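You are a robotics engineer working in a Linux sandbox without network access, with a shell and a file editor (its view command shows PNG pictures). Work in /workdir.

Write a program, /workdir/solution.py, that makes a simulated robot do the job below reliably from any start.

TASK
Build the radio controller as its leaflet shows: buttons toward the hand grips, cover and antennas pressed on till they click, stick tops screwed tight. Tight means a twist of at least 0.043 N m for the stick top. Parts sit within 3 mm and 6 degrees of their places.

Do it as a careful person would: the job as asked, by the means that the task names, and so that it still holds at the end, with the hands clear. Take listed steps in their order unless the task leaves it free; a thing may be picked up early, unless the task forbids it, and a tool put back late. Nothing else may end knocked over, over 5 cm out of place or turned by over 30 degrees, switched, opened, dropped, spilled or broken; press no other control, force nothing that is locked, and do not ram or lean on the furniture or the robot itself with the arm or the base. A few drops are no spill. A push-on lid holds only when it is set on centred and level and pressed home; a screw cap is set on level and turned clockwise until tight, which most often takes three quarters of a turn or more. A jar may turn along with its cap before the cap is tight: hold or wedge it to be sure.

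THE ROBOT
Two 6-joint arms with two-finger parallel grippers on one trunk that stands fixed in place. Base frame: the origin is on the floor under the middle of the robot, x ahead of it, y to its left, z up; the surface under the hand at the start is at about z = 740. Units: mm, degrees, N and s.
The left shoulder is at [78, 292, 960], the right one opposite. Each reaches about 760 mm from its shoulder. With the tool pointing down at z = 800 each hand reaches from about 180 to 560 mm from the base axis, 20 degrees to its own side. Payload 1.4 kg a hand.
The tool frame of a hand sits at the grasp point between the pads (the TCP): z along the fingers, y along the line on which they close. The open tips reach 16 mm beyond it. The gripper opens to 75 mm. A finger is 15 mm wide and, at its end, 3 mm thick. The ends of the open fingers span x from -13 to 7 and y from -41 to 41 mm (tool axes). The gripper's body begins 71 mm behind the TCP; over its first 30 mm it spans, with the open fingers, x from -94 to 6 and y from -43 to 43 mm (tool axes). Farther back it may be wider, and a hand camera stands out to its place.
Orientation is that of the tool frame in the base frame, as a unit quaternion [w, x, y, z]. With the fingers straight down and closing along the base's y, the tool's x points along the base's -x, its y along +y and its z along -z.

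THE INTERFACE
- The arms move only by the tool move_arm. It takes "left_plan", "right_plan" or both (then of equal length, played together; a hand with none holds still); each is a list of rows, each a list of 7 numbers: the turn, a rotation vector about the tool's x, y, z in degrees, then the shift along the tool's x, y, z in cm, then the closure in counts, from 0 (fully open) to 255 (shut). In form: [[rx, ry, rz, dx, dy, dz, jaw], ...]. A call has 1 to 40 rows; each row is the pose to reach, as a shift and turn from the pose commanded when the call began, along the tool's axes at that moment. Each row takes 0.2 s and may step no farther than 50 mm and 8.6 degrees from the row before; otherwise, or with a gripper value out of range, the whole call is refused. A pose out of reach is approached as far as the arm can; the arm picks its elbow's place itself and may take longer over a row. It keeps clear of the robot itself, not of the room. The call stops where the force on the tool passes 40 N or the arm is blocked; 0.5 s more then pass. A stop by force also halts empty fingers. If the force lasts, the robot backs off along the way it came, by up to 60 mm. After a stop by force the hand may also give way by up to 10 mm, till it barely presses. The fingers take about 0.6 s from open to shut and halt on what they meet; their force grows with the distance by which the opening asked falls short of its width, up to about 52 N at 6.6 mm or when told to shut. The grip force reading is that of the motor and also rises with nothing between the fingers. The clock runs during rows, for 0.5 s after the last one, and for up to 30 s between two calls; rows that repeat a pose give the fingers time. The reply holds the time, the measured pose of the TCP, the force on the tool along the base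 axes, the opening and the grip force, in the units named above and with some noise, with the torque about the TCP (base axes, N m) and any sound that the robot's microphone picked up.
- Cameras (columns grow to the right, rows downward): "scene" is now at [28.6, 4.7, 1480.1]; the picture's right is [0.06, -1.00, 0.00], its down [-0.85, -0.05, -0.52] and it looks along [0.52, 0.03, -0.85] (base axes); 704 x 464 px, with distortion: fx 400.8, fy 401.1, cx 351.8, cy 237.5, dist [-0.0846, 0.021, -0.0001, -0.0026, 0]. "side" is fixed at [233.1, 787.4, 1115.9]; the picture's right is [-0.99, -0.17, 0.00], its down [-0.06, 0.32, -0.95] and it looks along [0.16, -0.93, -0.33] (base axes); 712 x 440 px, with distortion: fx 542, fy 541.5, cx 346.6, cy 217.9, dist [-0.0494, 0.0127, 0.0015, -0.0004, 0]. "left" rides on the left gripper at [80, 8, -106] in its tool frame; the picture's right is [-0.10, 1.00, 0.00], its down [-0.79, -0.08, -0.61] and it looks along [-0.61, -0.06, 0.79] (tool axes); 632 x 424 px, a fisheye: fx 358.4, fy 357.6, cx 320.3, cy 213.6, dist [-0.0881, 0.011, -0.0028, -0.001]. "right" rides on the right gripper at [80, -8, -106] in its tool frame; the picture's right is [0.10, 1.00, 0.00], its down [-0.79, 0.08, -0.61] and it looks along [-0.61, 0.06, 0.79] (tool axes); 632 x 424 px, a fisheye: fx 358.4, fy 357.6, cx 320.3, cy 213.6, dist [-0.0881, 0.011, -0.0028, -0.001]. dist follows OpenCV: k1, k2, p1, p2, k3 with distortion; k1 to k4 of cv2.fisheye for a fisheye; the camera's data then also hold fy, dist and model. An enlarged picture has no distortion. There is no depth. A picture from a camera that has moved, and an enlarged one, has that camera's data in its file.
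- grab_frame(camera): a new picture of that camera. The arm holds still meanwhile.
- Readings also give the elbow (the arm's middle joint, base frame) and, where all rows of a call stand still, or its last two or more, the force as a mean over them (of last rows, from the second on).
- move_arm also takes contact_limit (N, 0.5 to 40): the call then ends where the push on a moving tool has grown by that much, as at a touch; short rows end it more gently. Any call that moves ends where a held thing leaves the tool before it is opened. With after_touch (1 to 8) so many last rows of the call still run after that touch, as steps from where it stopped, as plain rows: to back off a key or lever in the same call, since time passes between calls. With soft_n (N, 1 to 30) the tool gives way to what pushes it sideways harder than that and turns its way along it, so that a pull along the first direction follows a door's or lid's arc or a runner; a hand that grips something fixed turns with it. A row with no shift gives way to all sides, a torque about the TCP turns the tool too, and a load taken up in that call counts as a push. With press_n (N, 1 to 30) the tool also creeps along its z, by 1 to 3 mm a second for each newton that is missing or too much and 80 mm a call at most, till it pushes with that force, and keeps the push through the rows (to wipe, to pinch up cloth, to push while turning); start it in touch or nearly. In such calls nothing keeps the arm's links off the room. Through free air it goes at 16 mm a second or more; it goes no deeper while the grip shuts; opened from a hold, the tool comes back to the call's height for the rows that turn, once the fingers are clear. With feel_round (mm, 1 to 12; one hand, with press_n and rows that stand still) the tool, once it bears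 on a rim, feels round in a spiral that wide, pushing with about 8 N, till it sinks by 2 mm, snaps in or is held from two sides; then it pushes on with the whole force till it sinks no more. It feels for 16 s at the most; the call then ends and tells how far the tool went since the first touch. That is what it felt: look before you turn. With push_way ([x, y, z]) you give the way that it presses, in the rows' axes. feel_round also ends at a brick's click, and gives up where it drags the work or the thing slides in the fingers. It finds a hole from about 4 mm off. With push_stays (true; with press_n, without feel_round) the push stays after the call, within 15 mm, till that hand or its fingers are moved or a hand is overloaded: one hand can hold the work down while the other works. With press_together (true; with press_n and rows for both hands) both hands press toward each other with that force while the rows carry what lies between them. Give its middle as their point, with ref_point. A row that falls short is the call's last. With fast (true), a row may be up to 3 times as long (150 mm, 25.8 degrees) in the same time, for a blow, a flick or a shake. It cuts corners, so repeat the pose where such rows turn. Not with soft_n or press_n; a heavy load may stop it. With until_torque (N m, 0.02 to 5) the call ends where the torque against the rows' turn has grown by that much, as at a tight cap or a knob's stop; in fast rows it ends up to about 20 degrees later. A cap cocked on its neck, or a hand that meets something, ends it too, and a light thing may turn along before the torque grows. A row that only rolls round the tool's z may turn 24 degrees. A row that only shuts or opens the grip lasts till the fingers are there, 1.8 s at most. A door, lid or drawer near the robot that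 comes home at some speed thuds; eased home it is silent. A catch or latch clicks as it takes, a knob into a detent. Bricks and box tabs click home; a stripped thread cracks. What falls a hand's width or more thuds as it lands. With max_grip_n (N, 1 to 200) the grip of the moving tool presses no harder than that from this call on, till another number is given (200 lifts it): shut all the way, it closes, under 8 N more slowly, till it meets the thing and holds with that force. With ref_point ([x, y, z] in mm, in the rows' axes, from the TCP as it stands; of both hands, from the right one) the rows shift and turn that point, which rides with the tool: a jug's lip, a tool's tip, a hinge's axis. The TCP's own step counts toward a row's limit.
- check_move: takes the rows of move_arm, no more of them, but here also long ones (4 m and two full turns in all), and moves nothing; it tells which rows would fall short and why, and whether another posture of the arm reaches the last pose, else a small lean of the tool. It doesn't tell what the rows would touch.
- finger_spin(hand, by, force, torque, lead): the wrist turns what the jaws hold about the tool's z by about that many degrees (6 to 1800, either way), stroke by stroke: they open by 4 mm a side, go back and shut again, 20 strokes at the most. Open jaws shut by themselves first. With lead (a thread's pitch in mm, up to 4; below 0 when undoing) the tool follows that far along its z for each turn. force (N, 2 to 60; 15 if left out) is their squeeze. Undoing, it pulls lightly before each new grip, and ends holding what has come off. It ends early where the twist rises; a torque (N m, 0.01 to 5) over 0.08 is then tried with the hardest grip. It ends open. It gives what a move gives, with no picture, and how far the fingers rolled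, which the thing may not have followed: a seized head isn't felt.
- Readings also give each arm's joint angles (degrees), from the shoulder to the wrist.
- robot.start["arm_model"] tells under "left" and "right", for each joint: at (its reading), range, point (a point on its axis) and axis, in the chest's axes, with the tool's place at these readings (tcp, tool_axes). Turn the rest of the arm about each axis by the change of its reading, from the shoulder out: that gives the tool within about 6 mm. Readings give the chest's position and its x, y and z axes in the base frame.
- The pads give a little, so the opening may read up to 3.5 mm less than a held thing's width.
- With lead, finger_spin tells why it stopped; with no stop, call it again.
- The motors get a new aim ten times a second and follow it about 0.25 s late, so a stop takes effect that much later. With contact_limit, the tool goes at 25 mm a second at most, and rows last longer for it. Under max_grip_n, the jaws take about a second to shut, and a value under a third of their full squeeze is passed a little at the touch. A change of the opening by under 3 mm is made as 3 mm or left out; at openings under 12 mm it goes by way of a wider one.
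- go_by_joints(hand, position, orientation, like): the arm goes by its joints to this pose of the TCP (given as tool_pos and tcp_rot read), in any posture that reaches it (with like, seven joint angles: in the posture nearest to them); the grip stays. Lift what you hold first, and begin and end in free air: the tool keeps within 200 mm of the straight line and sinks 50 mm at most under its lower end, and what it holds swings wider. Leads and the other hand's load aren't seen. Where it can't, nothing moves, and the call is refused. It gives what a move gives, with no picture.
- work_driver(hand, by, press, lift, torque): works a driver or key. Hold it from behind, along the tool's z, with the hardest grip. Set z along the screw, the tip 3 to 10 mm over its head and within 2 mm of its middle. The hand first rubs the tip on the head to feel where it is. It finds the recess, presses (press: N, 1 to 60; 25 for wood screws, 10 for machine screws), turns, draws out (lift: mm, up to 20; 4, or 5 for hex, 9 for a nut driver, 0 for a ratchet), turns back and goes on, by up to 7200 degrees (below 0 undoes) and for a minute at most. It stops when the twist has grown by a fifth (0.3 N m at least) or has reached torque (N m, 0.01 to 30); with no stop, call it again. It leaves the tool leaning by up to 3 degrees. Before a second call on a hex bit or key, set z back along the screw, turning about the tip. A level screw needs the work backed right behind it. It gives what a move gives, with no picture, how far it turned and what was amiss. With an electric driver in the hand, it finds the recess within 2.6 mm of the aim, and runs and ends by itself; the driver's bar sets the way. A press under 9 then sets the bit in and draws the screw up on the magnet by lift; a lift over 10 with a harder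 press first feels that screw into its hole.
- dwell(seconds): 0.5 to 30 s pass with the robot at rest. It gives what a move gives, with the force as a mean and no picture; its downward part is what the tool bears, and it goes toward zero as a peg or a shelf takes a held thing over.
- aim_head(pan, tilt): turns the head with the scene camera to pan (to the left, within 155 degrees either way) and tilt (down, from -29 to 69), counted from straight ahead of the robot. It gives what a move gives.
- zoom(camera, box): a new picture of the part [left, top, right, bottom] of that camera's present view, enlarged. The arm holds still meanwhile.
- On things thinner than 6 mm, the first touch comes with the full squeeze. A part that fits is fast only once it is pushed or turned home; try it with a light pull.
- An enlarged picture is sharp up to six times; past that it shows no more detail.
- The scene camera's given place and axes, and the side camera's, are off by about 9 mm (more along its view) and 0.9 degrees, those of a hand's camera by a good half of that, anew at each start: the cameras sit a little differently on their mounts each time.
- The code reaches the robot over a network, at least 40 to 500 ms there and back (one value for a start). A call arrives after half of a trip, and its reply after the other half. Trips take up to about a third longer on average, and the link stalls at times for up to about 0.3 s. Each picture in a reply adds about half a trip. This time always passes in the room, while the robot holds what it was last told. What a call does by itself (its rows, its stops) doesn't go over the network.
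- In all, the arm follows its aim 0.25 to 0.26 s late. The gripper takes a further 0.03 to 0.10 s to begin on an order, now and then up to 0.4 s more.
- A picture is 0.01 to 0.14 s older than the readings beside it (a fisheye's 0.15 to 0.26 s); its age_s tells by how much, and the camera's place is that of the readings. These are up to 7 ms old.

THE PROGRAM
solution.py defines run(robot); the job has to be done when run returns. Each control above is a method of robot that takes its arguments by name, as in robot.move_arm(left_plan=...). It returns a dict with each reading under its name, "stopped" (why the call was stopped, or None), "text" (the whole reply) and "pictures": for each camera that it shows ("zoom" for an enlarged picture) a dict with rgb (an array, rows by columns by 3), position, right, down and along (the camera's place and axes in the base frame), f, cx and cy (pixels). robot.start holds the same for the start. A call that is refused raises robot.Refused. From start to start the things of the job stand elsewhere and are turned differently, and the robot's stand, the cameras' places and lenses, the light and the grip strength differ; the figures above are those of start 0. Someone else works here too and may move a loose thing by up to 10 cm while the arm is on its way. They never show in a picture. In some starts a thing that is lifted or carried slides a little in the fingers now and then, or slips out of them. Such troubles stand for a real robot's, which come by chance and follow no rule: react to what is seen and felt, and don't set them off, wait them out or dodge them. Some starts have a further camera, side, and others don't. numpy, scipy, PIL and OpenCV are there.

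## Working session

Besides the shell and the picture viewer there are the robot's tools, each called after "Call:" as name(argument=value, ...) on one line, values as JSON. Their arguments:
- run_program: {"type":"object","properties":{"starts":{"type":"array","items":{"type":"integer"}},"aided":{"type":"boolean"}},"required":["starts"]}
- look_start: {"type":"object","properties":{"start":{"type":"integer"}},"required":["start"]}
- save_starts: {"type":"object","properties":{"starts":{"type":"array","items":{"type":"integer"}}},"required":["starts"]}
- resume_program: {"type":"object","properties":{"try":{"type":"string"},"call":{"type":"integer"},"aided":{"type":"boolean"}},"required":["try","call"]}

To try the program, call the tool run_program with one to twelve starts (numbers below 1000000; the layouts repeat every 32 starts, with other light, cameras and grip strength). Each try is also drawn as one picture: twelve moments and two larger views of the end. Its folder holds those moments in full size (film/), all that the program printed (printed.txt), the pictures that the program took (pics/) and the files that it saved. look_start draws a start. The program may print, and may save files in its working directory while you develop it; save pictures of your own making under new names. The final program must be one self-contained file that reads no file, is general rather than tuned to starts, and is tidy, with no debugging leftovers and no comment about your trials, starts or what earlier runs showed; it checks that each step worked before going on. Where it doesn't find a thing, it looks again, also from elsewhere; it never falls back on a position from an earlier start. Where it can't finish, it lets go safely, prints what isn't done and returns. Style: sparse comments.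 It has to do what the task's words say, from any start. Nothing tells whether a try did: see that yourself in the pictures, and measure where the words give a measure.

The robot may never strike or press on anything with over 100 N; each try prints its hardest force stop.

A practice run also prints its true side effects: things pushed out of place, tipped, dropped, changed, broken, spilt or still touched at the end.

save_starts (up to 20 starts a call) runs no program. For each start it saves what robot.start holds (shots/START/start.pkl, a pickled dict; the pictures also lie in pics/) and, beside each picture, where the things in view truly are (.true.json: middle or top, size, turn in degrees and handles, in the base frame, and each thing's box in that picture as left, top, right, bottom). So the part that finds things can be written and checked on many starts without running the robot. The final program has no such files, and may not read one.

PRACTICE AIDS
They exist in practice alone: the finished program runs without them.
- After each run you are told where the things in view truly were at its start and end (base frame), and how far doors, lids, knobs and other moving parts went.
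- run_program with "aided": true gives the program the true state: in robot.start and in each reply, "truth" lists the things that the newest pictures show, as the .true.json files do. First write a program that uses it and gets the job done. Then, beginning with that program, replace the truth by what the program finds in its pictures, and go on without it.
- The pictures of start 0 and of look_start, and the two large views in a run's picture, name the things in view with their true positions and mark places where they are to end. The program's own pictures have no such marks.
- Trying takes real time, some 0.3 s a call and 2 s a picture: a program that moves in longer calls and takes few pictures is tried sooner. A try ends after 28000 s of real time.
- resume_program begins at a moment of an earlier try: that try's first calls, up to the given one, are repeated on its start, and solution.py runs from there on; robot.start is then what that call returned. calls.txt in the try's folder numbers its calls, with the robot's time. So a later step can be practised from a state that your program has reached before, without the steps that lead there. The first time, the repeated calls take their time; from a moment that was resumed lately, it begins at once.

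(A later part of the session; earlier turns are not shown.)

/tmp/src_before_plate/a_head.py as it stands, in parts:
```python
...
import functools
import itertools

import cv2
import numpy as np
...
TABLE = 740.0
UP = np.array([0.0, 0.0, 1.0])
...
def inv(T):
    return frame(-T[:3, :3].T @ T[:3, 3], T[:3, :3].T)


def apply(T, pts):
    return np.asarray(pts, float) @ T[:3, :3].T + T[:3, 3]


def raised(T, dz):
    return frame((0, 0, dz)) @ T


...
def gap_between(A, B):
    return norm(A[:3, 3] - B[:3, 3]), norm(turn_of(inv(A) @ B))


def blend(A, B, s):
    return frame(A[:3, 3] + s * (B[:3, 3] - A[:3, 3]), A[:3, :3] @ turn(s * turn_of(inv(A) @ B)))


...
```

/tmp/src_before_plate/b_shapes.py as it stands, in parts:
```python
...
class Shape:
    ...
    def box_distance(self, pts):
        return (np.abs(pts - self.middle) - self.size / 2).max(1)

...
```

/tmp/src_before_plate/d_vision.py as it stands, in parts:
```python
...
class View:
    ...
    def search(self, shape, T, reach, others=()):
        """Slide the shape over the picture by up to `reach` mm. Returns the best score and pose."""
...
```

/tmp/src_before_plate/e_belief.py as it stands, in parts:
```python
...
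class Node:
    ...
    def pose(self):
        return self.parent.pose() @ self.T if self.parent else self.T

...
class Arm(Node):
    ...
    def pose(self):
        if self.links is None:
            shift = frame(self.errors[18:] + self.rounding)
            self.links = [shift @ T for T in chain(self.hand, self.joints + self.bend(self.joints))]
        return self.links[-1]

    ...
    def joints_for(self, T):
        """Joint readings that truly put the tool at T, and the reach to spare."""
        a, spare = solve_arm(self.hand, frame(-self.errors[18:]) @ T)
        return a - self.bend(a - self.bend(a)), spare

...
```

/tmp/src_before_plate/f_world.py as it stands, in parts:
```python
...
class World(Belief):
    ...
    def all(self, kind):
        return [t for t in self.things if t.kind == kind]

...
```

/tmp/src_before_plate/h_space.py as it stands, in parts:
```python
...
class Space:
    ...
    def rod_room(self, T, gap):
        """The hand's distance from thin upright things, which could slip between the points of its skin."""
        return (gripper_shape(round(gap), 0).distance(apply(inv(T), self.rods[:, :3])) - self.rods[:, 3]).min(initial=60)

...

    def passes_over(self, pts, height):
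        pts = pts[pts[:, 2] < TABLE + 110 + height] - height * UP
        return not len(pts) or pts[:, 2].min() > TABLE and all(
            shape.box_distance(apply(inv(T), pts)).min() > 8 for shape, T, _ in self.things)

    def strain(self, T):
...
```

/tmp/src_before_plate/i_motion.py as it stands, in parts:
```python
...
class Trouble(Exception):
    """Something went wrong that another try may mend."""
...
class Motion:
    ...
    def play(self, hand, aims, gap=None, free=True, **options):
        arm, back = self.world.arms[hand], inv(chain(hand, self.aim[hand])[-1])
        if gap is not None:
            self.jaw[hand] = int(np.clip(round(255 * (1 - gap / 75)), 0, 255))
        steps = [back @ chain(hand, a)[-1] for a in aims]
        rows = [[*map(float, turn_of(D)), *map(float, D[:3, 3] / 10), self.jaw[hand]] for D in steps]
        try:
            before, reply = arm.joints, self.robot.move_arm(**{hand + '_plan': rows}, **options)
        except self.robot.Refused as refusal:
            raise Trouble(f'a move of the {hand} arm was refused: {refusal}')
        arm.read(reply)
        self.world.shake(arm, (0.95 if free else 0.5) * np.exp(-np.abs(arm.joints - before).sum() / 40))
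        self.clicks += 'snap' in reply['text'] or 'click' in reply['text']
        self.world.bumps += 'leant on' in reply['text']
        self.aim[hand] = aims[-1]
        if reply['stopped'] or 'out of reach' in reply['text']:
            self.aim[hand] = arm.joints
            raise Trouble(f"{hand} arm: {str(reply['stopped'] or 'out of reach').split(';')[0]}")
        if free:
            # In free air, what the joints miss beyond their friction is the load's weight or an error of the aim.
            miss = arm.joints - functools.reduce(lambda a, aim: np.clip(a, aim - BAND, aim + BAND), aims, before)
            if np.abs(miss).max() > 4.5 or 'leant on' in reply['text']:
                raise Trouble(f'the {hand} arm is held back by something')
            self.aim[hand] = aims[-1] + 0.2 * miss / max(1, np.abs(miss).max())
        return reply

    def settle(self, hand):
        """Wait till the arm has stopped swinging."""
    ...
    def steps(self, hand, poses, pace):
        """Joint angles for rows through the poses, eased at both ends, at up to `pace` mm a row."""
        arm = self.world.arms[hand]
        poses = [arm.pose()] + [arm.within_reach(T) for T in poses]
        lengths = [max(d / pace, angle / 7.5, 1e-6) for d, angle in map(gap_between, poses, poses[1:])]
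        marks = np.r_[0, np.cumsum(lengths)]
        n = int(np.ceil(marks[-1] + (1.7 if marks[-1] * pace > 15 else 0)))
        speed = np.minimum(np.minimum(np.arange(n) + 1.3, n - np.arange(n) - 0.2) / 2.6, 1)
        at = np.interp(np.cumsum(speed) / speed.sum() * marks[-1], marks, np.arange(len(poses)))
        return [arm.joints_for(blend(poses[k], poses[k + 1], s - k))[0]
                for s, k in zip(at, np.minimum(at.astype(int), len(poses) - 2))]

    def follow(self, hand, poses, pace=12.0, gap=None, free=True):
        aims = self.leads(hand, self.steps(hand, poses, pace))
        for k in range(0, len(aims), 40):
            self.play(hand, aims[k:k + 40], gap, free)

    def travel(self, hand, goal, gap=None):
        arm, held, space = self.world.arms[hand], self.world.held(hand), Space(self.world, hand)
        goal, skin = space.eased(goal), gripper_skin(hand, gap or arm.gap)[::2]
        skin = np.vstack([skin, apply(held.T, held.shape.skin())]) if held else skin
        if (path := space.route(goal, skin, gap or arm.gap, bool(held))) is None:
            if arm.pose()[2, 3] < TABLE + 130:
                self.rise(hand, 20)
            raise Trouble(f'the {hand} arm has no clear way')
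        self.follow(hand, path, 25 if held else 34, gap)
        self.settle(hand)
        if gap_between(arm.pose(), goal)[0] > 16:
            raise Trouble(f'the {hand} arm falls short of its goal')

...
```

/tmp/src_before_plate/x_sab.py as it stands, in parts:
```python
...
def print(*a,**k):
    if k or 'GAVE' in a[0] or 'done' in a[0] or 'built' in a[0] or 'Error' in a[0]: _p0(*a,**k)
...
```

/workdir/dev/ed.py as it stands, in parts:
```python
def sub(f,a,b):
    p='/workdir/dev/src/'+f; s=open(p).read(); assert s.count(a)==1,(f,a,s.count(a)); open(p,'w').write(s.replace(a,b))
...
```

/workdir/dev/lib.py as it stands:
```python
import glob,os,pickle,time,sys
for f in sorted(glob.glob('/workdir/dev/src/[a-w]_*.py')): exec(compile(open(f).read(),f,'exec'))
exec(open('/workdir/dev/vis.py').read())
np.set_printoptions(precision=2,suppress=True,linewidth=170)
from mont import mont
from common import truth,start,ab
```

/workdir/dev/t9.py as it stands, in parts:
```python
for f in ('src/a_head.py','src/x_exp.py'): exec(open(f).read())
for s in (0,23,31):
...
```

```bash
cd /workdir/dev; cat src/e_belief.py | sed -n 1,110p; cat t58.py; cat t56.py; cat t54.py
```

```text
# ------------------------------------------------------------------ belief

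def spread_of(shift, tilt):
    return np.diag(np.r_[np.ones(3) * shift, np.ones(3) * tilt] ** 2)


def spread_in(T, shift, tilt):
    """Covariance in a frame's own axes, for deviations given in the axes in which it has the pose T."""
    M = carry(frame(R=T[:3, :3]))
    return M @ spread_of(shift, tilt) @ M.T


class Node:
    """A frame that rides on another one at a roughly known pose."""

    def __init__(self, parent=None, T=np.eye(4)):
        self.parent, self.T, self.at = parent, T, slice(0, 0)

    def pose(self):
        return self.parent.pose() @ self.T if self.parent else self.T

    def slope(self, n):
        if not self.parent:
            return np.zeros((6, n))
        J = carry(self.T) @ self.parent.slope(n)
        J[:, self.at] += np.eye(6)
        return J

    def shift(self, d):
        self.T = nudge(self.T, d)


class Arm(Node):
    """The true tool frame: the readings plus joint offsets, joint play, sag and a shift of the whole."""
    PLAY = np.array([0.11, 0.13, 0.11, 0.2, 0.25, 0.25])
    # Reach that is left unused, as an arm that is stretched straight keeps swinging.
    SPARE = 4.5

    def __init__(self, hand):
        super().__init__()
        self.hand, self.errors, self.links = hand, np.zeros(21), None
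        self.joints, self.rounding, self.gap, self.force = None, None, None, None

    def prior(self):
        ahead = solve_arm(self.hand, tool_down(BASE[self.hand] + (340, 0, -100), 0))[0]
        A = np.diag(np.r_[0.6, 0.6, 0.6, 3, 3, 3, self.PLAY, 0.2, 0.25, 0.1, 1, 0.7, 0.2, 3, 3, 3])
        A[18:, :6] = -FLIP @ self.levers(chain(self.hand, ahead))[:3] @ A[:6, :6]
        return A @ A.T

    def read(self, reply):
        self.joints = joints_from_reading(self.hand, reply[self.hand + '_joint angles'])
        self.rounding = reply[self.hand + '_tool_pos'] - chain(self.hand, self.joints)[-1][:3, 3]
        self.gap, self.force = reply[self.hand + '_finger_gap'], np.array(reply[self.hand + '_force'])
        self.links = None

    @staticmethod
    def loads(a):
        pitch, roll = np.radians([a[1:4].sum(), a[4]])
        return np.array([a[0] / 60, (a[1] - 30) / 30, a[2] / 30, np.sin(pitch), np.sin(roll), a[5] / 90])

    @staticmethod
    def levers(links):
        return np.array([carry(inv(T) @ links[-1])[:, 3 + k] for T, k in zip(links, JOINT_AXES)]).T

    def bend(self, a):
        return self.errors[:6] + self.errors[6:12] + self.errors[12:18] * self.loads(a)

    def pose(self):
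        if self.links is None:
            shift = frame(self.errors[18:] + self.rounding)
            self.links = [shift @ T for T in chain(self.hand, self.joints + self.bend(self.joints))]
        return self.links[-1]

    def slope(self, n):
        J, R = np.zeros((6, n)), self.pose()[:3, :3]
        levers = self.levers(self.links)
        J[:, self.at] = np.hstack([levers, levers, levers * self.loads(self.joints), np.vstack([R.T, 0 * R])])
        return J

    def shift(self, d):
        self.errors, self.links = self.errors + d, None

    def joints_for(self, T):
        """Joint readings that truly put the tool at T, and the reach to spare."""
        a, spare = solve_arm(self.hand, frame(-self.errors[18:]) @ T)
        return a - self.bend(a - self.bend(a)), spare

    def within_reach(self, T):
        outward = unit((apply(T, -WRIST_TO_TCP) - BASE[self.hand]) * [1, 1, 0])
        for _ in range(4):
            short = self.SPARE - self.joints_for(T)[1]
            if short < 0:
                break
            T = frame(-1.15 * (short + 0.1) * outward) @ T
        return T


class Belief:
    """Kalman filter over all nodes."""

    def __init__(self):
        self.nodes, self.P = [], np.zeros((0, 0))

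    def add(self, node, spread):
        node.at = slice(len(self.P), len(self.P) + len(spread))
        self.P = block_diag(self.P, spread) if self.nodes else spread
        self.nodes.append(node)
        return node
exec(open('lib.py').read()); exec(open('replay.py').read())
import json
st=fat(load_calls('026_start217')[0][2]); w=World(st); M=w.cameras['left'].T
for k in ('619_left','625_left'):
    pic=json.load(open(f'../runs/027_start217/pics/{k}.json')); T=pose_of_picture(pic)@inv(M); print(k,T[:3,3],solve_arm('left',T),pic['age_s'])
print([j['range'] for j in st['arm_model']['left']['joints']] if 'joints' in st['arm_model']['left'] else st['arm_model']['left'].keys())
# swings after travels in all logged runs
out=[]
for d in sorted(glob.glob('/workdir/runs/02[0346]_*')):
    C=load_calls(os.path.basename(d)); st=C[0][2]; last={h:joints_from_reading(h,st[h+'_joint angles']) for h in HANDS}; prev=None
    for k,(n,arg,r) in enumerate(C):
        if n!='move_arm' or isinstance(r,str): prev=None; continue
        h='left' if 'left_plan' in arg else 'right'; rows=arg[h+'_plan']; q=joints_from_reading(h,r[h+'_joint angles'])
        if prev and prev[0]==h and len(rows)==1 and np.abs(rows[0][:6]).max()<1e-6 and len(prev[1])>1:
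            T0=chain(h,prev[2])[-1]; Q=np.array([prev[2]]+[solve_arm(h,T0@frame(np.array(x[3:6])*10,turn(x[:3])))[0] for x in prev[1]]); V=np.diff(np.vstack([Q[:1],Q,Q[-1:]]),axis=0)
            out.append((norm(chain(h,q)[-1][:3,3]-chain(h,last[h])[-1][:3,3]),os.path.basename(d),k,h,len(prev[1]),round(solve_arm(h,T0)[1]),round(solve_arm(h,chain(h,q)[-1])[1]),np.abs(V).max(0).round(0),np.abs(np.diff(V,axis=0)).max(0).round(0),(q-last[h]).round(1)))
        prev=(h,rows,last[h]); last[h]=q
out.sort(key=lambda o:-o[0]); print(len(out),np.percentile([o[0] for o in out],(50,90,99)))
for o in out[:14]: print('%.0f'%o[0],*o[1:])
pickle.dump(out,open('/tmp/swings.pkl','wb'))
# t56.py RUN a b: commanded (dead reckoned) against measured joints
exec(open('lib.py').read()); exec(open('replay.py').read())
C=load_calls(sys.argv[1]); a,b=map(int,sys.argv[2:4]); st=C[0][2]
T={h:chain(h,joints_from_reading(h,st[h+'_joint angles']))[-1] for h in HANDS}
for k,(n,arg,r) in enumerate(C):
    if n!='move_arm' or isinstance(r,str): continue
    h='left' if 'left_plan' in arg else 'right'; rows=arg[h+'_plan']; Ts=[T[h]@frame(np.array(w[3:6])*10,turn(w[:3])) for w in rows]; T[h]=Ts[-1]
    q=joints_from_reading(h,r[h+'_joint angles']); aim,sp=solve_arm(h,T[h])
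    if a<=k<=b: print(k,h[0],len(rows),r['t'],'q',q.round(1),'miss',(q-aim).round(1),'dp',(r[h+'_tool_pos']-T[h][:3,3]).round(0),'spare %.1f'%min(solve_arm(h,P)[1] for P in Ts),r[h+'_force'],r['stopped'] or '',[t for t in r['text'].split('\n') if 'reach' in t] or '')
    if r['stopped'] or 'out of reach' in r['text']: T[h]=chain(h,q)[-1]
src=open('mock.py').read().split("if __name__")[0]; exec(src)
import json
r,j,w=make(25)
route=Space.route; P=[]
def rt(s,goal,skin,gap,laden):
    p=route(s,goal,skin,gap,laden)
    if laden and w.held(s.hand).kind=='antenna': P.append((s,[s.arm.pose()]+p,w.held(s.hand).T))
    return p
Space.route=rt
print(go(r,j))
s,p,H=P[-1]
for T in p: print(T[:3,3],'foot',(T@H)[:3,3],'q',solve_arm('left',T)[0].round(0),'cam',apply(T,(90,0,-120)).round(0),round(s.strain(T),2))
print('berth',berth(w,'right')[:3,3])
M=w.cameras['left'].T
for k in ('609_zoom','616_zoom','619_zoom'):
    pic=json.load(open(f'../runs/025_start217/pics/{k}.json')); T=pose_of_picture(pic)@inv(M); print(k,T[:3,3],solve_arm('left',T))
```

```bash
cd /workdir/dev; cat mock.py; cat src/x_log.py src/x_run.py; cat chk.sh; cat lg.sh; cat ed.py
```

```text
# kinematic dry run of the whole job with perfect sight: mock.py layouts...
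exec(open('lib.py').read()); exec(open('fakeworld.py').read())
VERB=os.environ.get('V'); OUT=[]
def say(*a):
    if VERB: print(*a)
    if a[0]=='PLAN take': OUT.append(f"{a[1][:3]}:{a[2][0]}{a[3]}{'~' if a[5] else ''}{'R%d'%a[7] if a[7] else ''}{'L' if a[9] else ''}")
    if a[0]=='PLAN leave' and not a[2]: OUT[-1]+='>' if a[3]<np.inf else '<'
    if a[0]=='TROUBLE': OUT.append(f'[{a[1]}]')
def joints_to_reading(hand, a):
    s = -1 if hand == 'left' else 1
    return [float(v) for v in (s * a[0], a[1], 0, a[2] + 90, a[3] + 90, 90 - s * a[4], -s * a[5])]
class Mock:
    class Refused(Exception): pass
    def __init__(s,st):
        s.start=st; s.r={k:v for k,v in st.items() if k!='pictures'}; s.t=0; s.n=0
        s.T={h:chain(h,joints_from_reading(h,st[h+'_joint angles']))[-1] for h in HANDS}
    def move_arm(s,**k):
        h='left' if 'left_plan' in k else 'right'; rows=k[h+'_plan']; T0=last=s.T[h]; assert 1<=len(rows)<=40; q=joints_from_reading(h,s.r[h+'_joint angles'])
        for row in rows:
            T=T0@frame(np.array(row[3:6])*10,turn(row[:3])); d,a=gap_between(last,T); last=T
            if d>50 or a>8.6: raise s.Refused(f'step {d:.1f} {a:.1f}')
            aim=solve_arm(h,T)[0]; q=np.clip(q,aim-BAND,aim+BAND)
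        s.T[h]=T; s.t+=0.2*len(rows)+0.8; s.n+=1
        gap=75*(1-row[6]/255) if row[6]<255 else s.job.hold.grasp.width-1
        s.r.update({h+'_joint angles':joints_to_reading(h,q),h+'_tool_pos':chain(h,q)[-1][:3,3],h+'_finger_gap':gap,h+'_force':np.zeros(3),h+'_moment':np.array([0,0,s.twist()]),'stopped':None,'text':''})
        return s.r
def _tw(s):
    st=s.job.step
    return .15 if st and st.kind=='top' and st.part and st.error(st.part)[2]+THREAD<0.5 else .02
Mock.twist=_tw
def press(s,hand,point,force,rows=4): s.clicks+=force>20
Motion.press=press; Eyes.zoom=lambda *a:True; Eyes.track=lambda *a:True; Eyes.shows=lambda *a:1; Eyes.scan=lambda *a:None; Eyes.calibrate=lambda *a:None
def make(s):
    global World
    W=World; w=fake_world(s); r=Mock(start(s%32)); World=lambda st:w
    r.job=Job(r); World=W; return r,r.job,w
def go(r,j):
    import io
    OUT.clear(); t0=time.time()
    with contextlib.redirect_stdout(sys.stdout if VERB else io.StringIO()):
        try: j.survey(); j.assemble()
        except Stuck as e: OUT.append(f'STUCK {e}')
        j.retire()
    o=[x for k,x in enumerate(OUT) if x not in OUT[max(k-2,0):k] or x[0]!='[']
    return ' '.join(o)+f' | {r.t:.0f}s sim {time.time()-t0:.0f}s cpu'
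if __name__=='__main__':
    for s in map(int,sys.argv[1:]):
        r,j,w=make(s); print(s,go(r,j),flush=True)


import pickle, time, traceback, sys
np.set_printoptions(precision=2,suppress=True,linewidth=170)
_LOG=open('log.txt','w'); _CALLS=[]
def say(*a):
    print(f'[{len(_CALLS)}]',*a,file=_LOG); _LOG.flush()
def notes(r): return [t for t in r['text'].split('\n') if not t.startswith(('left_','right_','chest','t:','head')) and 'joints allow' not in t and 'as a mean' not in t and 'stops so far' not in t]
def _slim(r):
    r=dict(r); r['pictures']={k:dict(p,rgb=cv2.imencode('.png',p['rgb'])[1]) for k,p in (r.get('pictures') or {}).items()}; return r
class Tap:
    def __init__(s,robot): s._r=robot; s.start=robot.start; s.Refused=robot.Refused; s._f=open('calls.pkl','wb'); pickle.dump(('start',{},_slim(robot.start)),s._f)
    def __getattr__(s,name):
        def call(**k):
            try: r=getattr(s._r,name)(**k)
            except s.Refused as e: say('REFUSED',name,e); pickle.dump((name,k,str(e)),s._f); raise
            _CALLS.append(name); pickle.dump((name,k,_slim(r)),s._f); s._f.flush()
            if name not in('zoom','grab_frame') and notes(r): say('NOTE',name,notes(r))
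            return r
        return call
def _wrap(cls,name,fmt):
    f=getattr(cls,name)
    def g(self,*a,**k):
        t=time.process_time(); r=f(self,*a,**k); m=fmt(self,r,*a,**k)
        if m: say(name,m,f'{time.process_time()-t:.1f}s')
        return r
    setattr(cls,name,g)
def _fit(f): return 'none' if f is None else f'e{f.edges:.2f} c{f.colour:.2f} seen{f.seen:.2f}'
def _at(t): T=t.pose(); return f'{T[:3,3]} yaw {yaw_of(T):.1f} lean {lean_of(T):.1f}'
_wrap(Eyes,'match',lambda s,r,v,t,st,reach,*a:f'   {t.kind} n{len(st)} r{reach:.0f} {_fit(r)}' if not convincing(r,0.62) or len(a)<2 else None)
_wrap(Eyes,'track',lambda s,r,v,t,*a:f'{t.kind} {_fit(r)} {_at(t)}')
_wrap(Eyes,'identify',lambda s,r,v,t,*a:f'{t.kind} {r} {_at(t)}')
_wrap(Eyes,'calibrate',lambda s,r,h:f'{h} {r} {s.world.cameras[h].T[:3,3]}')
_wrap(Eyes,'scan',lambda s,r,n,*a:f'{n} missing {[t.kind for t in s.world.things if not t.found]} leaflet {s.leaflet_score:.2f}')
_wrap(Eyes,'find_fallen',lambda s,r,n,v,t:f'{n} {t.kind} {t.found} {_at(t)}')
_wrap(Eyes,'any_pose',lambda s,r,v,t,p,reach:f'{t.kind} {p} {_fit(r)}')
_wrap(Planner,'plan',lambda s,r,*a,**k:f'{s.part.kind} {r.cost:.1f}')
_wrap(Space,'route',lambda s,r,g,*k:f'{s.hand} to {g[:3,3]} '+(f'n{len(r)} top {max(T[2,3] for T in r):.0f}' if r else 'NONE'))
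_run=run
def run(robot):
    try: _run(Tap(robot))
    except Exception: say(traceback.format_exc()); print(traceback.format_exc().splitlines()[-1])
#!/bin/bash
# chk.sh RUN: snaps, odd notes and last twists of each try
for d in /workdir/runs/$1_*; do echo "$(basename $d) snaps $(grep -c 'heard: snap' $d/log.txt) $(grep NOTE $d/log.txt | grep -v "heard: snap'\]" | cut -c1-120 | head -4)"; done
python /workdir/dev/t35.py $1 | sed 's/ free.*| \([0-9]* .*|\)/ \1/'
#!/bin/bash
# lg.sh RUN_startS a b [extra filter]
grep -v "as a mean\|\] match  " /workdir/runs/$1/log.txt | awk -F'[][]' -v a=$2 -v b=$3 '$2>=a && $2<=b' | grep -v "${4:-zzzz}" | sed 's/  */ /g; s/ 0\.[0-9]s$//' | cut -c1-170
def sub(f,a,b):
    p='/workdir/dev/src/'+f; s=open(p).read(); assert s.count(a)==1,(f,a,s.count(a)); open(p,'w').write(s.replace(a,b))
def cut(f,a,b,new):
    p='/workdir/dev/src/'+f; s=open(p).read(); i=s.index(a); k=s.index(b,i) if b else len(s); open(p,'w').write(s[:i]+new+s[k:])
```

```bash
cd /workdir/dev; OMP_NUM_THREADS=1 python t58.py 2>&1 | tail -18; cat > t59.py <<'E'
import pickle,numpy as np
np.set_printoptions(precision=1,suppress=True,linewidth=170)
o=pickle.load(open('/tmp/swings.pkl','rb'))
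s=np.array([x[0] for x in o]); V=np.array([x[7] for x in o]); A=np.array([x[8] for x in o]); s0=np.array([x[5] for x in o]); s1=np.array([x[6] for x in o])
for name,v,bins in (('elbow speed',V[:,2],(0,2,4,6,8,10,13,30)),('elbow acc',A[:,2],(0,2,3,4,6,8,11,30)),('shoulder acc',A[:,1],(0,1,2,3,4,6,8,30)),('base acc',A[:,0],(0,1,2,3,4,6,30)),('spare end',s1,(0,3,5,8,12,20,40,400)),('spare start',s0,(0,3,5,8,12,20,40,400))):
    print(name)
    for a,b in zip(bins,bins[1:]):
        m=(v>=a)&(v<b)
        if m.any(): print('  ',a,b,m.sum(),np.percentile(s[m],(50,90,100)))
E
python t59.py
```

```text
619_left [345.26  94.46 816.57] (array([-39.79,  14.37,  41.58, -84.51,  13.96,  21.33]), np.float64(249.48687579230187)) 0.171
625_left [328.45 106.73 806.85] (array([-39.94,  15.41,  41.04, -79.09,  13.81,  21.35]), np.float64(247.37412444434273)) 0.182
dict_keys(['at', 'range', 'point', 'axis', 'slides', 'tcp', 'tool_axes'])
1352 [0.46 1.3  4.8 ]
19 020_start25 522 left 7 114 3 [ 1.  9. 16.  5.  2.  4.] [ 1.  6. 12.  5.  2.  3.] [0.  1.6 0.2 0.6 0.  0. ]
9 020_start9 253 left 12 162 8 [ 0.  8. 15.  4.  1.  6.] [0. 7. 8. 6. 1. 5.] [ 0.   0.  -1.2  0.  -0.1  0. ]
7 024_start172 534 right 16 172 5 [ 2.  7. 13.  4.  1.  0.] [1. 4. 9. 3. 1. 0.] [0.  0.2 0.6 0.1 0.1 0. ]
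7 026_start217 499 left 16 165 11 [1. 4. 8. 6. 1. 6.] [1. 6. 6. 7. 1. 6.] [ 0.   0.  -0.5 -0.9  0.   0. ]
6 020_start25 491 left 16 163 10 [1. 4. 8. 6. 1. 6.] [1. 5. 5. 7. 1. 6.] [ 0.   0.  -0.4 -1.   0.   0. ]
6 023_start147 594 left 18 206 3 [ 0.  6. 10.  3.  1.  7.] [0. 5. 6. 5. 1. 6.] [ 0.   0.7 -0.2  0.2  0.   0. ]
6 026_start217 514 left 10 21 122 [ 2.  6. 12.  5.  4.  8.] [ 1.  5. 14.  8.  4.  7.] [-0.1  0.2 -1.1  0.3  0.1  0. ]
6 024_start164 598 right 14 171 14 [ 2.  7. 12.  4.  1.  2.] [ 1.  6. 11.  5.  1.  2.] [ 0.   0.1  0.8 -0.1  0.1 -0.1]
6 026_start25 566 left 16 10 253 [ 2.  8. 15.  7.  2.  2.] [ 2.  6. 11.  6.  1.  1.] [-0.1  0.2 -1.2  0.8  0.3  0.2]
6 023_start149 280 right 15 158 7 [ 1.  8. 13.  4.  0.  0.] [ 1.  6. 13.  6.  0.  0.] [ 0.   0.  -0.3 -0.9  0.   0. ]
5 020_start2 203 left 11 15 181 [ 0.  9. 17.  8.  1.  2.] [ 0.  7. 16. 10.  0.  2.] [0.  0.1 0.6 0.  0.  0. ]
5 026_start217 540 left 8 105 7 [ 1.  8. 14.  4.  4.  6.] [1. 6. 8. 3. 3. 5.] [ 0.   0.8 -0.5  0.   0.   0. ]
5 026_start217 561 right 15 166 5 [ 2.  7. 10.  4.  0.  0.] [1. 3. 6. 3. 0. 0.] [ 0.   0.1  0.7 -0.3  0.   0. ]
5 024_start186 288 left 18 165 12 [ 4.  5. 10.  4.  0.  1.] [2. 4. 9. 5. 0. 1.] [-0.1  0.6 -0.2  0.2  0.  -0.1]
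elbow speed
   0 2 89 [0.4 0.9 3.9]
   2 4 409 [0.5 1.1 2.3]
   4 6 277 [0.4 1.2 3.3]
   6 8 178 [0.5 1.3 2.9]
   8 10 144 [0.4 1.5 6.6]
   10 13 144 [0.6 1.7 6.2]
   13 30 110 [ 0.7  3.3 19.1]
elbow acc
   0 2 90 [0.4 1.  3.9]
   2 3 185 [0.5 1.  2.2]
   3 4 210 [0.4 1.  2.3]
   4 6 312 [0.5 1.2 6.4]
   6 8 177 [0.5 1.7 6.6]
   8 11 191 [0.5 1.5 8.8]
   11 30 186 [ 0.6  1.8 19.1]
shoulder acc
   0 1 9 [0.5 0.8 1. ]
   1 2 197 [0.5 1.  3.9]
   2 3 388 [0.4 1.1 3.3]
   3 4 252 [0.4 1.3 5. ]
   4 6 296 [0.6 1.5 6.7]
   6 8 143 [ 0.6  2.7 19.1]
   8 30 67 [0.7 1.4 3.3]
base acc
   0 1 157 [0.5 1.4 8.8]
   1 2 409 [ 0.6  1.5 19.1]
   2 3 428 [0.4 1.2 5.8]
   3 4 261 [0.4 1.2 3.5]
   4 6 91 [0.5 1.2 2.6]
   6 30 6 [0.4 0.8 0.9]
spare end
   3 5 8 [ 4.  10.1 19.1]
   5 8 22 [1.2 5.1 6.7]
   8 12 21 [1.  6.4 8.8]
   12 20 51 [0.9 2.5 6.1]
   20 40 159 [0.8 1.8 3.3]
   40 400 1091 [0.4 1.1 6.2]
spare start
   3 5 5 [0.4 0.7 0.9]
   5 8 13 [1.  3.2 3.9]
   8 12 20 [0.6 1.6 5.8]
   12 20 54 [0.6 1.5 5.4]
   20 40 171 [0.5 1.4 6.2]
   40 400 1089 [ 0.5  1.3 19.1]
```

```bash
cd /workdir/dev; OMP_NUM_THREADS=1 WALL=740 python t54.py 2>&1 | tail -40
```

```text
red:l0 blu:l0 bat:r-30> bat:l0 mod:r8 cov:r23 top:l0 top:r0 ant:l23 ant:l30 | 758s sim 19s cpu
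[597.43  37.75 811.01] foot [602.  36. 770.] q [-26.  68. -50. -48.   3.   5.] cam [469.  87. 870.] 0.38
[597.43  37.75 841.01] foot [602.  36. 800.] q [-26.  68. -56. -41.   3.   5.] cam [469.  87. 900.] 0.68
[596.56  32.3  841.01] foot [601.11  30.55 800.  ] q [-27.  69. -59. -40.   3.   5.] cam [468.  82. 900.] 0.8
[589.54  18.22 841.01] foot [594.03  16.49 799.99] q [-29.  70. -60. -39.   4.   7.] cam [461.  68. 900.] 0.85
[574.61  10.73 841.01] foot [579.07   9.01 799.99] q [-30.  64. -50. -44.   4.   8.] cam [446.  60. 900.] 0.35
[556.59   8.69 841.01] foot [561.04   6.98 799.98] q [-31.  58. -38. -49.   5.   9.] cam [428.  58. 900.] 0.01
[539.33   8.22 841.01] foot [543.77   6.51 799.98] q [-32.  54. -30. -53.   6.  10.] cam [411.  58. 900.] 0.0
[522.64   8.9  841.01] foot [527.07   7.2  799.98] q [-33.  50. -23. -56.   6.  11.] cam [394.  58. 900.] 0.0
[506.39  10.46 841.01] foot [510.82   8.75 799.98] q [-34.  46. -16. -59.   6.  11.] cam [378.  60. 900.] 0.0
[490.57  12.81 841.01] foot [495.    11.11 799.98] q [-35.  43. -10. -62.   7.  12.] cam [362.  62. 900.] 0.0
[475.11  15.83 841.01] foot [479.55  14.12 799.98] q [-36.  40.  -5. -64.   7.  13.] cam [346.  65. 900.] 0.0
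[460.02  19.5  841.01] foot [464.47  17.79 799.99] q [-36.  37.   0. -66.   8.  13.] cam [331.  69. 900.] 0.0
[445.28  23.73 841.01] foot [449.74  22.02 799.99] q [-37.  34.   5. -68.   8.  14.] cam [317.  73. 900.] 0.0
[430.86  28.5  841.01] foot [435.34  26.78 799.99] q [-38.  31.  10. -69.   8.  15.] cam [302.  78. 900.] 0.0
[416.81  33.81 841.01] foot [421.3   32.09 799.99] q [-38.  28.  14. -71.   9.  15.] cam [288.  83. 900.] 0.0
[403.09  39.61 841.01] foot [407.6   37.88 799.99] q [-39.  26.  18. -72.   9.  16.] cam [274.  89. 900.] 0.0
[389.73  45.9  841.01] foot [394.25  44.16 799.99] q [-40.  23.  22. -74.   9.  16.] cam [261.  95. 900.] 0.0
[376.73  52.69 841.01] foot [381.27  50.95 800.  ] q [-40.  20.  26. -75.   9.  17.] cam [248. 102. 900.] 0.0
[364.15  60.01 841.01] foot [368.7   58.26 800.  ] q [-40.  18.  30. -76.  10.  17.] cam [235. 109. 900.] 0.0
[352.05  67.94 841.01] foot [356.62  66.19 800.  ] q [-41.  15.  34. -77.  10.  17.] cam [223. 117. 900.] 0.0
[340.64  76.7  841.01] foot [345.21  74.95 800.  ] q [-41.  12.  37. -78.  10.  17.] cam [212. 126. 900.] 0.0
[340.64  76.7  827.71] foot [345.21  74.95 786.7 ] q [-41.  14.  38. -81.  10.  17.] cam [212. 126. 887.] 0.0
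berth [ 276.66 -261.8   970.  ]
609_zoom [614.71  36.27 796.95] (array([-24.46,  77.28, -65.27, -42.64,  -4.52,  -3.56]), np.float64(2.360848138349411))
616_zoom [334.38 105.58 821.16] (array([-39.45,  13.34,  39.91, -77.26,  13.74,  20.96]), np.float64(243.06957989214993))
619_zoom [349.21  82.16 824.77] (array([-28.89,  18.27,  33.63, -74.24, -26.95, -38.46]), np.float64(219.50032670483853))
```

```bash
cd /workdir/dev; grep -h "out of reach" ../runs/02[0-7]_*/log.txt | cut -c1-420 | head; OMP_NUM_THREADS=1 python t56.py 026_start217 580 596 | cut -c1-230
```

```text
[122] NOTE move_arm ["right hand out of reach, approached as far as the arm can: row 15 (row 15: the arm would meet the robot's body; short by 25.0 mm and 0.0 degrees)"]
[122] TROUBLE right arm: out of reach
[585] NOTE move_arm ["right hand out of reach, approached as far as the arm can: row 4 (row 4: the arm would meet the robot's body; short by 10.0 mm and 2.0 degrees)", 'heard: snap']
[589] NOTE move_arm ["right hand out of reach, approached as far as the arm can: row 1 (row 1: the arm would meet the robot's body; short by 16.0 mm and 3.0 degrees)"]
[589] TROUBLE right arm: out of reach
580 r 3 1147.4 q [ 56.7  37.2   9.9 -73.  -18.8 -39.6] miss [ 0.1 -0.6  0.1  0.   0.2 -0.1] dp [-0.  2.  4.] spare 136.6 [0.1, 0.6, 2.2]  
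581 r 3 1148.9 q [ 56.9  37.5  10.  -73.4 -18.9 -39.7] miss [-0.1 -0.3 -0.2 -0.1  0.3  0.2] dp [2. 2. 4.] spare 138.5 [0.4, -0.1, 1.8]  
583 r 2 1151.1 q [ 56.9  38.    9.8 -73.5 -19.  -39.8] miss [-0.1 -0.6 -0.1  0.5 -0.3  0.2] dp [ 2. -0.  6.] spare 138.6 [-1.1, -1.7, 2.5]  
584 r 4 1152.8 q [ 56.9  38.2   9.6 -73.2 -18.9 -39.8] miss [-0.1 -3.  -1.9 -2.4 -1.1  0.1] dp [21. 24. 34.] spare 140.3 [-0.8, -0.6, 9.3]  
585 r 4 1154.5 q [ 57.   38.5   9.7 -73.3 -19.1 -39.8] miss [ 0.  -5.7 -3.4 -5.1 -2.5  0.2] dp [41. 50. 60.] spare 145.3 [-1.7, -3.1, 15.7]  ["right hand out of reach, approached as far as the arm can: row 4 (row 4: the arm would 
586 r 5 1156.4 q [ 57.   38.5   9.7 -73.3 -19.1 -39.8] miss [-0.  0.  0. -0.  0.  0.] dp [ 0. -0. -0.] spare 138.4 [-2.3, -2.3, 16.0]  
587 r 5 1158.3 q [ 57.   38.5   9.7 -73.3 -19.1 -39.8] miss [-0.  0.  0. -0.  0.  0.] dp [ 0. -0. -0.] spare 138.4 [-1.5, -1.8, 15.5]  
588 r 2 1159.8 q [ 57.2  40.6  10.5 -73.1 -18.5 -40.2] miss [ 0.2  2.1  0.8  0.2  0.6 -0.4] dp [-10.  -8. -20.] spare 138.4 [-0.2, 0.2, 9.8]  
589 r 13 1160.9 q [ 57.2  40.6  10.5 -73.1 -18.5 -40.2] miss [  0.   10.5   8.7 -18.9  -0.   -0. ] dp [  -1.   -1. -103.] spare 115.1 [-0.7, -1.0, 10.4]  ["right hand out of reach, approached as far as the arm can: row 1 (row 1: t
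590 r 5 1162.8 q [ 57.2  40.6  10.5 -73.1 -18.5 -40.2] miss [ 0. -0.  0. -0.  0. -0.] dp [ 0. -0.  0.] spare 140.9 [0.1, -0.1, 10.9]  
591 r 7 1165.0 q [ 56.8  39.    8.4 -60.  -16.6 -39.8] miss [-0.4  4.3  1.1  4.5  1.9  0.4] dp [-23. -30. -40.] spare 131.3 [0.7, 0.6, -0.6]  
```

```bash
cd /workdir/dev; (OMP_NUM_THREADS=1 WALL=740 python mock.py $(seq 0 15) > /tmp/mock_a0.txt 2>&1 &) ; OMP_NUM_THREADS=1 WALL=740 python mock.py $(seq 16 31) > /tmp/mock_b0.txt 2>&1; sleep 20; cat /tmp/mock_a0.txt /tmp/mock_b0.txt
```

```text
0 red:l-12 blu:l0 bat:r30 mod:r51> mod:l0 cov:l30 top:l0 top:r-12 ant:l36 ant:r45> ant:l0 | 781s sim 23s cpu
1 red:l0 blu:r-12 bat:r8 mod:r16 cov:r-20~> cov:l16 top:l-24 top:r0 ant:r0 ant:r0 | 742s sim 18s cpu
2 red:l-24~> red:l8 [the left arm has no clear way] red:l23 blu:l-24 bat:r23 mod:l30 cov:l0 top:l0 top:r-12 ant:l0 ant:l23 | 753s sim 18s cpu
3 red:l0 blu:l0 bat:r30 mod:r8 cov:r30 top:r0 top:l8 ant:r0 ant:r-12 | 731s sim 21s cpu
4 red:l-12 blu:l0 bat:l36 mod:r16 cov:l-12 top:r0 top:l23 ant:l-12 ant:l30 | 730s sim 18s cpu
5 red:l0 blu:l8 bat:l0 mod:r51> mod:l8 cov:r23 top:l0 top:r48> top:l0 ant:r30 ant:r30 | 786s sim 23s cpu
6 red:l0 blu:l0 bat:r30 mod:r30 cov:l0 top:l0 top:r54> top:l0 ant:l30 ant:l36 | 740s sim 19s cpu
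7 red:l0 blu:l16 bat:r23 mod:r54~> mod:l0 cov:l8 top:r54> top:l0 top:r30 ant:r30 ant:r36 | 810s sim 24s cpu
8 red:r0 blu:r0 bat:r0 mod:r16 cov:r-20~> cov:r0 top:r-12 top:r51> top:r0 ant:r0 ant:r0 | 747s sim 15s cpu
9 red:l0 blu:l0 bat:l-12 mod:l30 cov:r0> cov:l0 top:l36 top:l-12 ant:l0 ant:l-12 | 733s sim 16s cpu
10 red:l0 blu:l0 bat:r23 mod:r30 cov:l0 top:l0 top:r-12 ant:l36 ant:r51> ant:l0 | 760s sim 21s cpu
11 red:l0 blu:l0 bat:l-12 mod:l0 cov:l0 top:l0 top:r30 ant:l30 ant:l41 | 707s sim 16s cpu
12 red:l0 blu:l23 ant:r41> bat:l56~> bat:l0 mod:r30 cov:r30> cov:l8 top:l0 top:l-12 ant:l0 ant:r45 | 875s sim 34s cpu
13 red:r0 blu:r0 bat:r0 mod:r-24> mod:r0 cov:r-20~> cov:r0 ant:r0> top:r-24 top:r54> top:r0 ant:r0 ant:r0 | 792s sim 42s cpu
14 red:l0 blu:r23 bat:l0 mod:r58> mod:l16 cov:l16 top:r-12 top:r23 ant:r30 ant:r30 | 818s sim 18s cpu
15 red:l0 blu:l0 bat:r23 mod:l45> mod:l0 cov:l16 top:l-12 top:r41> top:l0 ant:l-12 ant:r30 | 772s sim 27s cpu
16 red:l0 blu:l-12 bat:l16 mod:r16 cov:r23 top:l0 top:r54> top:l0 ant:l0 ant:r0 | 747s sim 26s cpu
17 red:l0 blu:l-12 bat:r30 mod:l-12 cov:l8 top:l0 top:l0 ant:l-12 ant:l23 | 714s sim 15s cpu
18 red:l-12 blu:l0 bat:l0 mod:r41~> mod:l0 cov:l-12> cov:l0 top:r23> top:l0 top:r54> top:l0 ant:r30 ant:r8 | 831s sim 30s cpu
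19 red:l-12 blu:l0 bat:r0> bat:l0 mod:l23 cov:r0> cov:l0 top:l51> top:l0 top:r54> top:l0 ant:l-12 ant:l30 | 813s sim 27s cpu
20 red:l-12 blu:l0 bat:r16 mod:l30 cov:r8 top:r51> top:l0 top:r56~R-14> top:l0 ant:r0 ant:r-12 | 804s sim 27s cpu
21 red:l-24 blu:l-12 bat:l16 mod:r0> mod:l0 cov:r0> cov:l0 top:r30 top:r-30 ant:l0 ant:l-12 | 784s sim 21s cpu
22 red:l0 blu:l16 bat:r23 mod:r36 cov:r0> cov:l0 top:l-12 top:l41> top:l0 ant:l-12 ant:l23 | 759s sim 23s cpu
23 red:r0 blu:r0 bat:r51~> bat:r0 mod:r0 cov:r0 top:r0 top:r16 ant:r0 ant:r0 | 729s sim 24s cpu
24 red:l0 blu:l0 bat:l0 mod:r36 cov:l16 top:l0 top:r30 ant:l30 ant:l48> ant:l0 | 745s sim 20s cpu
25 red:l0 blu:l0 bat:r-30> bat:l0 mod:r8 cov:r23 top:l0 top:r0 ant:l23 ant:l30 | 758s sim 19s cpu
26 red:l-12 ant:l30> ant:r41> blu:l51> blu:l0 bat:l30 mod:l16 cov:l0~> cov:l0 top:l-12 top:r54> top:l0 ant:l0 ant:l0 | 830s sim 50s cpu
27 red:l0 blu:l30 bat:r30 mod:l30 cov:l23 top:r30 top:r-12 ant:r51> ant:l23 ant:r60> ant:r30 | 859s sim 18s cpu
28 red:l8 blu:r0 ant:r8> bat:r-24~> bat:r0 mod:r0 cov:r-20~> cov:l16 top:r0 top:r-24 ant:r0 ant:r0 | 779s sim 36s cpu
29 red:l0 blu:l23 bat:r-12 mod:r30 cov:r-12 top:r48> top:l0 top:r-24 ant:r51> ant:l0 ant:r51> ant:l23 | 883s sim 24s cpu
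30 red:l0 blu:l0 bat:r0 mod:r-12> mod:l0 cov:r0 top:l0 ant:r41> top:r51> top:l0 ant:l0 ant:l30 | 809s sim 41s cpu
31 red:r0 blu:r0 bat:r0 mod:r-12 cov:r0 top:r-30 top:r0 ant:r0 ant:r0 | 703s sim 15s cpu
```

```bash
cd /workdir/dev; cp -r src /tmp/src_before_028; cat > e8.py <<'E'
from ed import *
sub('a_head.py','import itertools\n','import itertools\nimport re\n')
sub('i_motion.py','''        self.aim[hand] = aims[-1]
        if reply['stopped'] or 'out of reach' in reply['text']:
            self.aim[hand] = arm.joints
            raise Trouble(f"{hand} arm: {str(reply['stopped'] or 'out of reach').split(';')[0]}")
''','''        if reply['stopped'] or 'out of reach' in reply['text']:
            barred = not reply['stopped'] and re.search(r'row (\\d+): the arm would meet', reply['text'])
            self.aim[hand] = [self.aim[hand], *aims][int(barred[1]) - 1] if barred else arm.joints
            raise Trouble(f"{hand} arm: {str(reply['stopped'] or 'out of reach').split(';')[0]}")
        self.aim[hand] = aims[-1]
''')
sub('i_motion.py','''        lengths = [max(d / pace, angle / 7.5, 1e-6) for d, angle in map(gap_between, poses, poses[1:])]
        marks = np.r_[0, np.cumsum(lengths)]
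''','''        poses[1:] = [blend(A, B, s) for A, B in zip(poses, poses[1:])
                     for s in np.linspace(0, 1, 2 + int(gap_between(A, B)[0] / 8))[1:]]
        bends = np.abs(np.diff([arm.joints_for(T)[0][:3] for T in poses], axis=0))
        gaps = np.c_[list(map(gap_between, poses, poses[1:])), bends]
        marks = np.r_[0, np.cumsum((gaps / (pace, 7.5, 5, 5, 6)).max(1) + 1e-6)]
''')
sub('i_motion.py','''        self.follow(hand, path, 25 if held else 34, gap)
        self.settle(hand)
''','''        for leg in (path[:1], path[1:-1], path[-1:]):
            if leg[-1] is goal or max(gap_between(arm.pose(), T)[0] for T in leg) > 4 or len(leg) > 1:
                self.follow(hand, leg, 25 if held else 34, gap)
        self.settle(hand)
''')
sub('h_space.py','''    def passes_over(self, pts, height):
        pts = pts[pts[:, 2] < TABLE + 110 + height] - height * UP
        return not len(pts) or pts[:, 2].min() > TABLE and all(
            shape.box_distance(apply(inv(T), pts)).min() > 8 for shape, T, _ in self.things)
''','''    def passes(self, T, gap, pts, above, aside):
        """Whether the hand at T, with these points, goes by all things with that much room above or beside them."""
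        sunk = pts[pts[:, 2] < TABLE + 110 + above] - (above - aside) * UP
        return pts[:, 2].min() > TABLE + above - 8 and self.rod_room(raised(T, aside - above), gap) > aside - 8 and all(
            shape.box_distance(apply(inv(P), sunk)).min(initial=np.inf) > aside for shape, P, _ in self.things)
''')
E
python e8.py; grep -n "box_distance" -A8 src/b_shapes.py | head -40
```

```text
99:    def box_distance(self, pts):
100-        return (np.abs(pts - self.middle) - self.size / 2).max(1)
101-
102-    def skin(self):
103-        """Points all over the thing's bounding box."""
104-        pts = np.array(list(itertools.product(*(np.linspace(-d, d, 2 + int(d / 6)) for d in self.size / 2)))) + self.middle
105:        return pts[self.box_distance(pts) > -1]
106-
107-    def heights(self, T):
108-        return apply(T, self.edges[:, :3])[:, 2]
109-
110-    def hides(self, eye, pts):
111-        gaps = [ray_spans(v, eye, pts) for v in self.voids]
112-        depth = np.zeros(len(pts))
113-        for body in self.solids:
```

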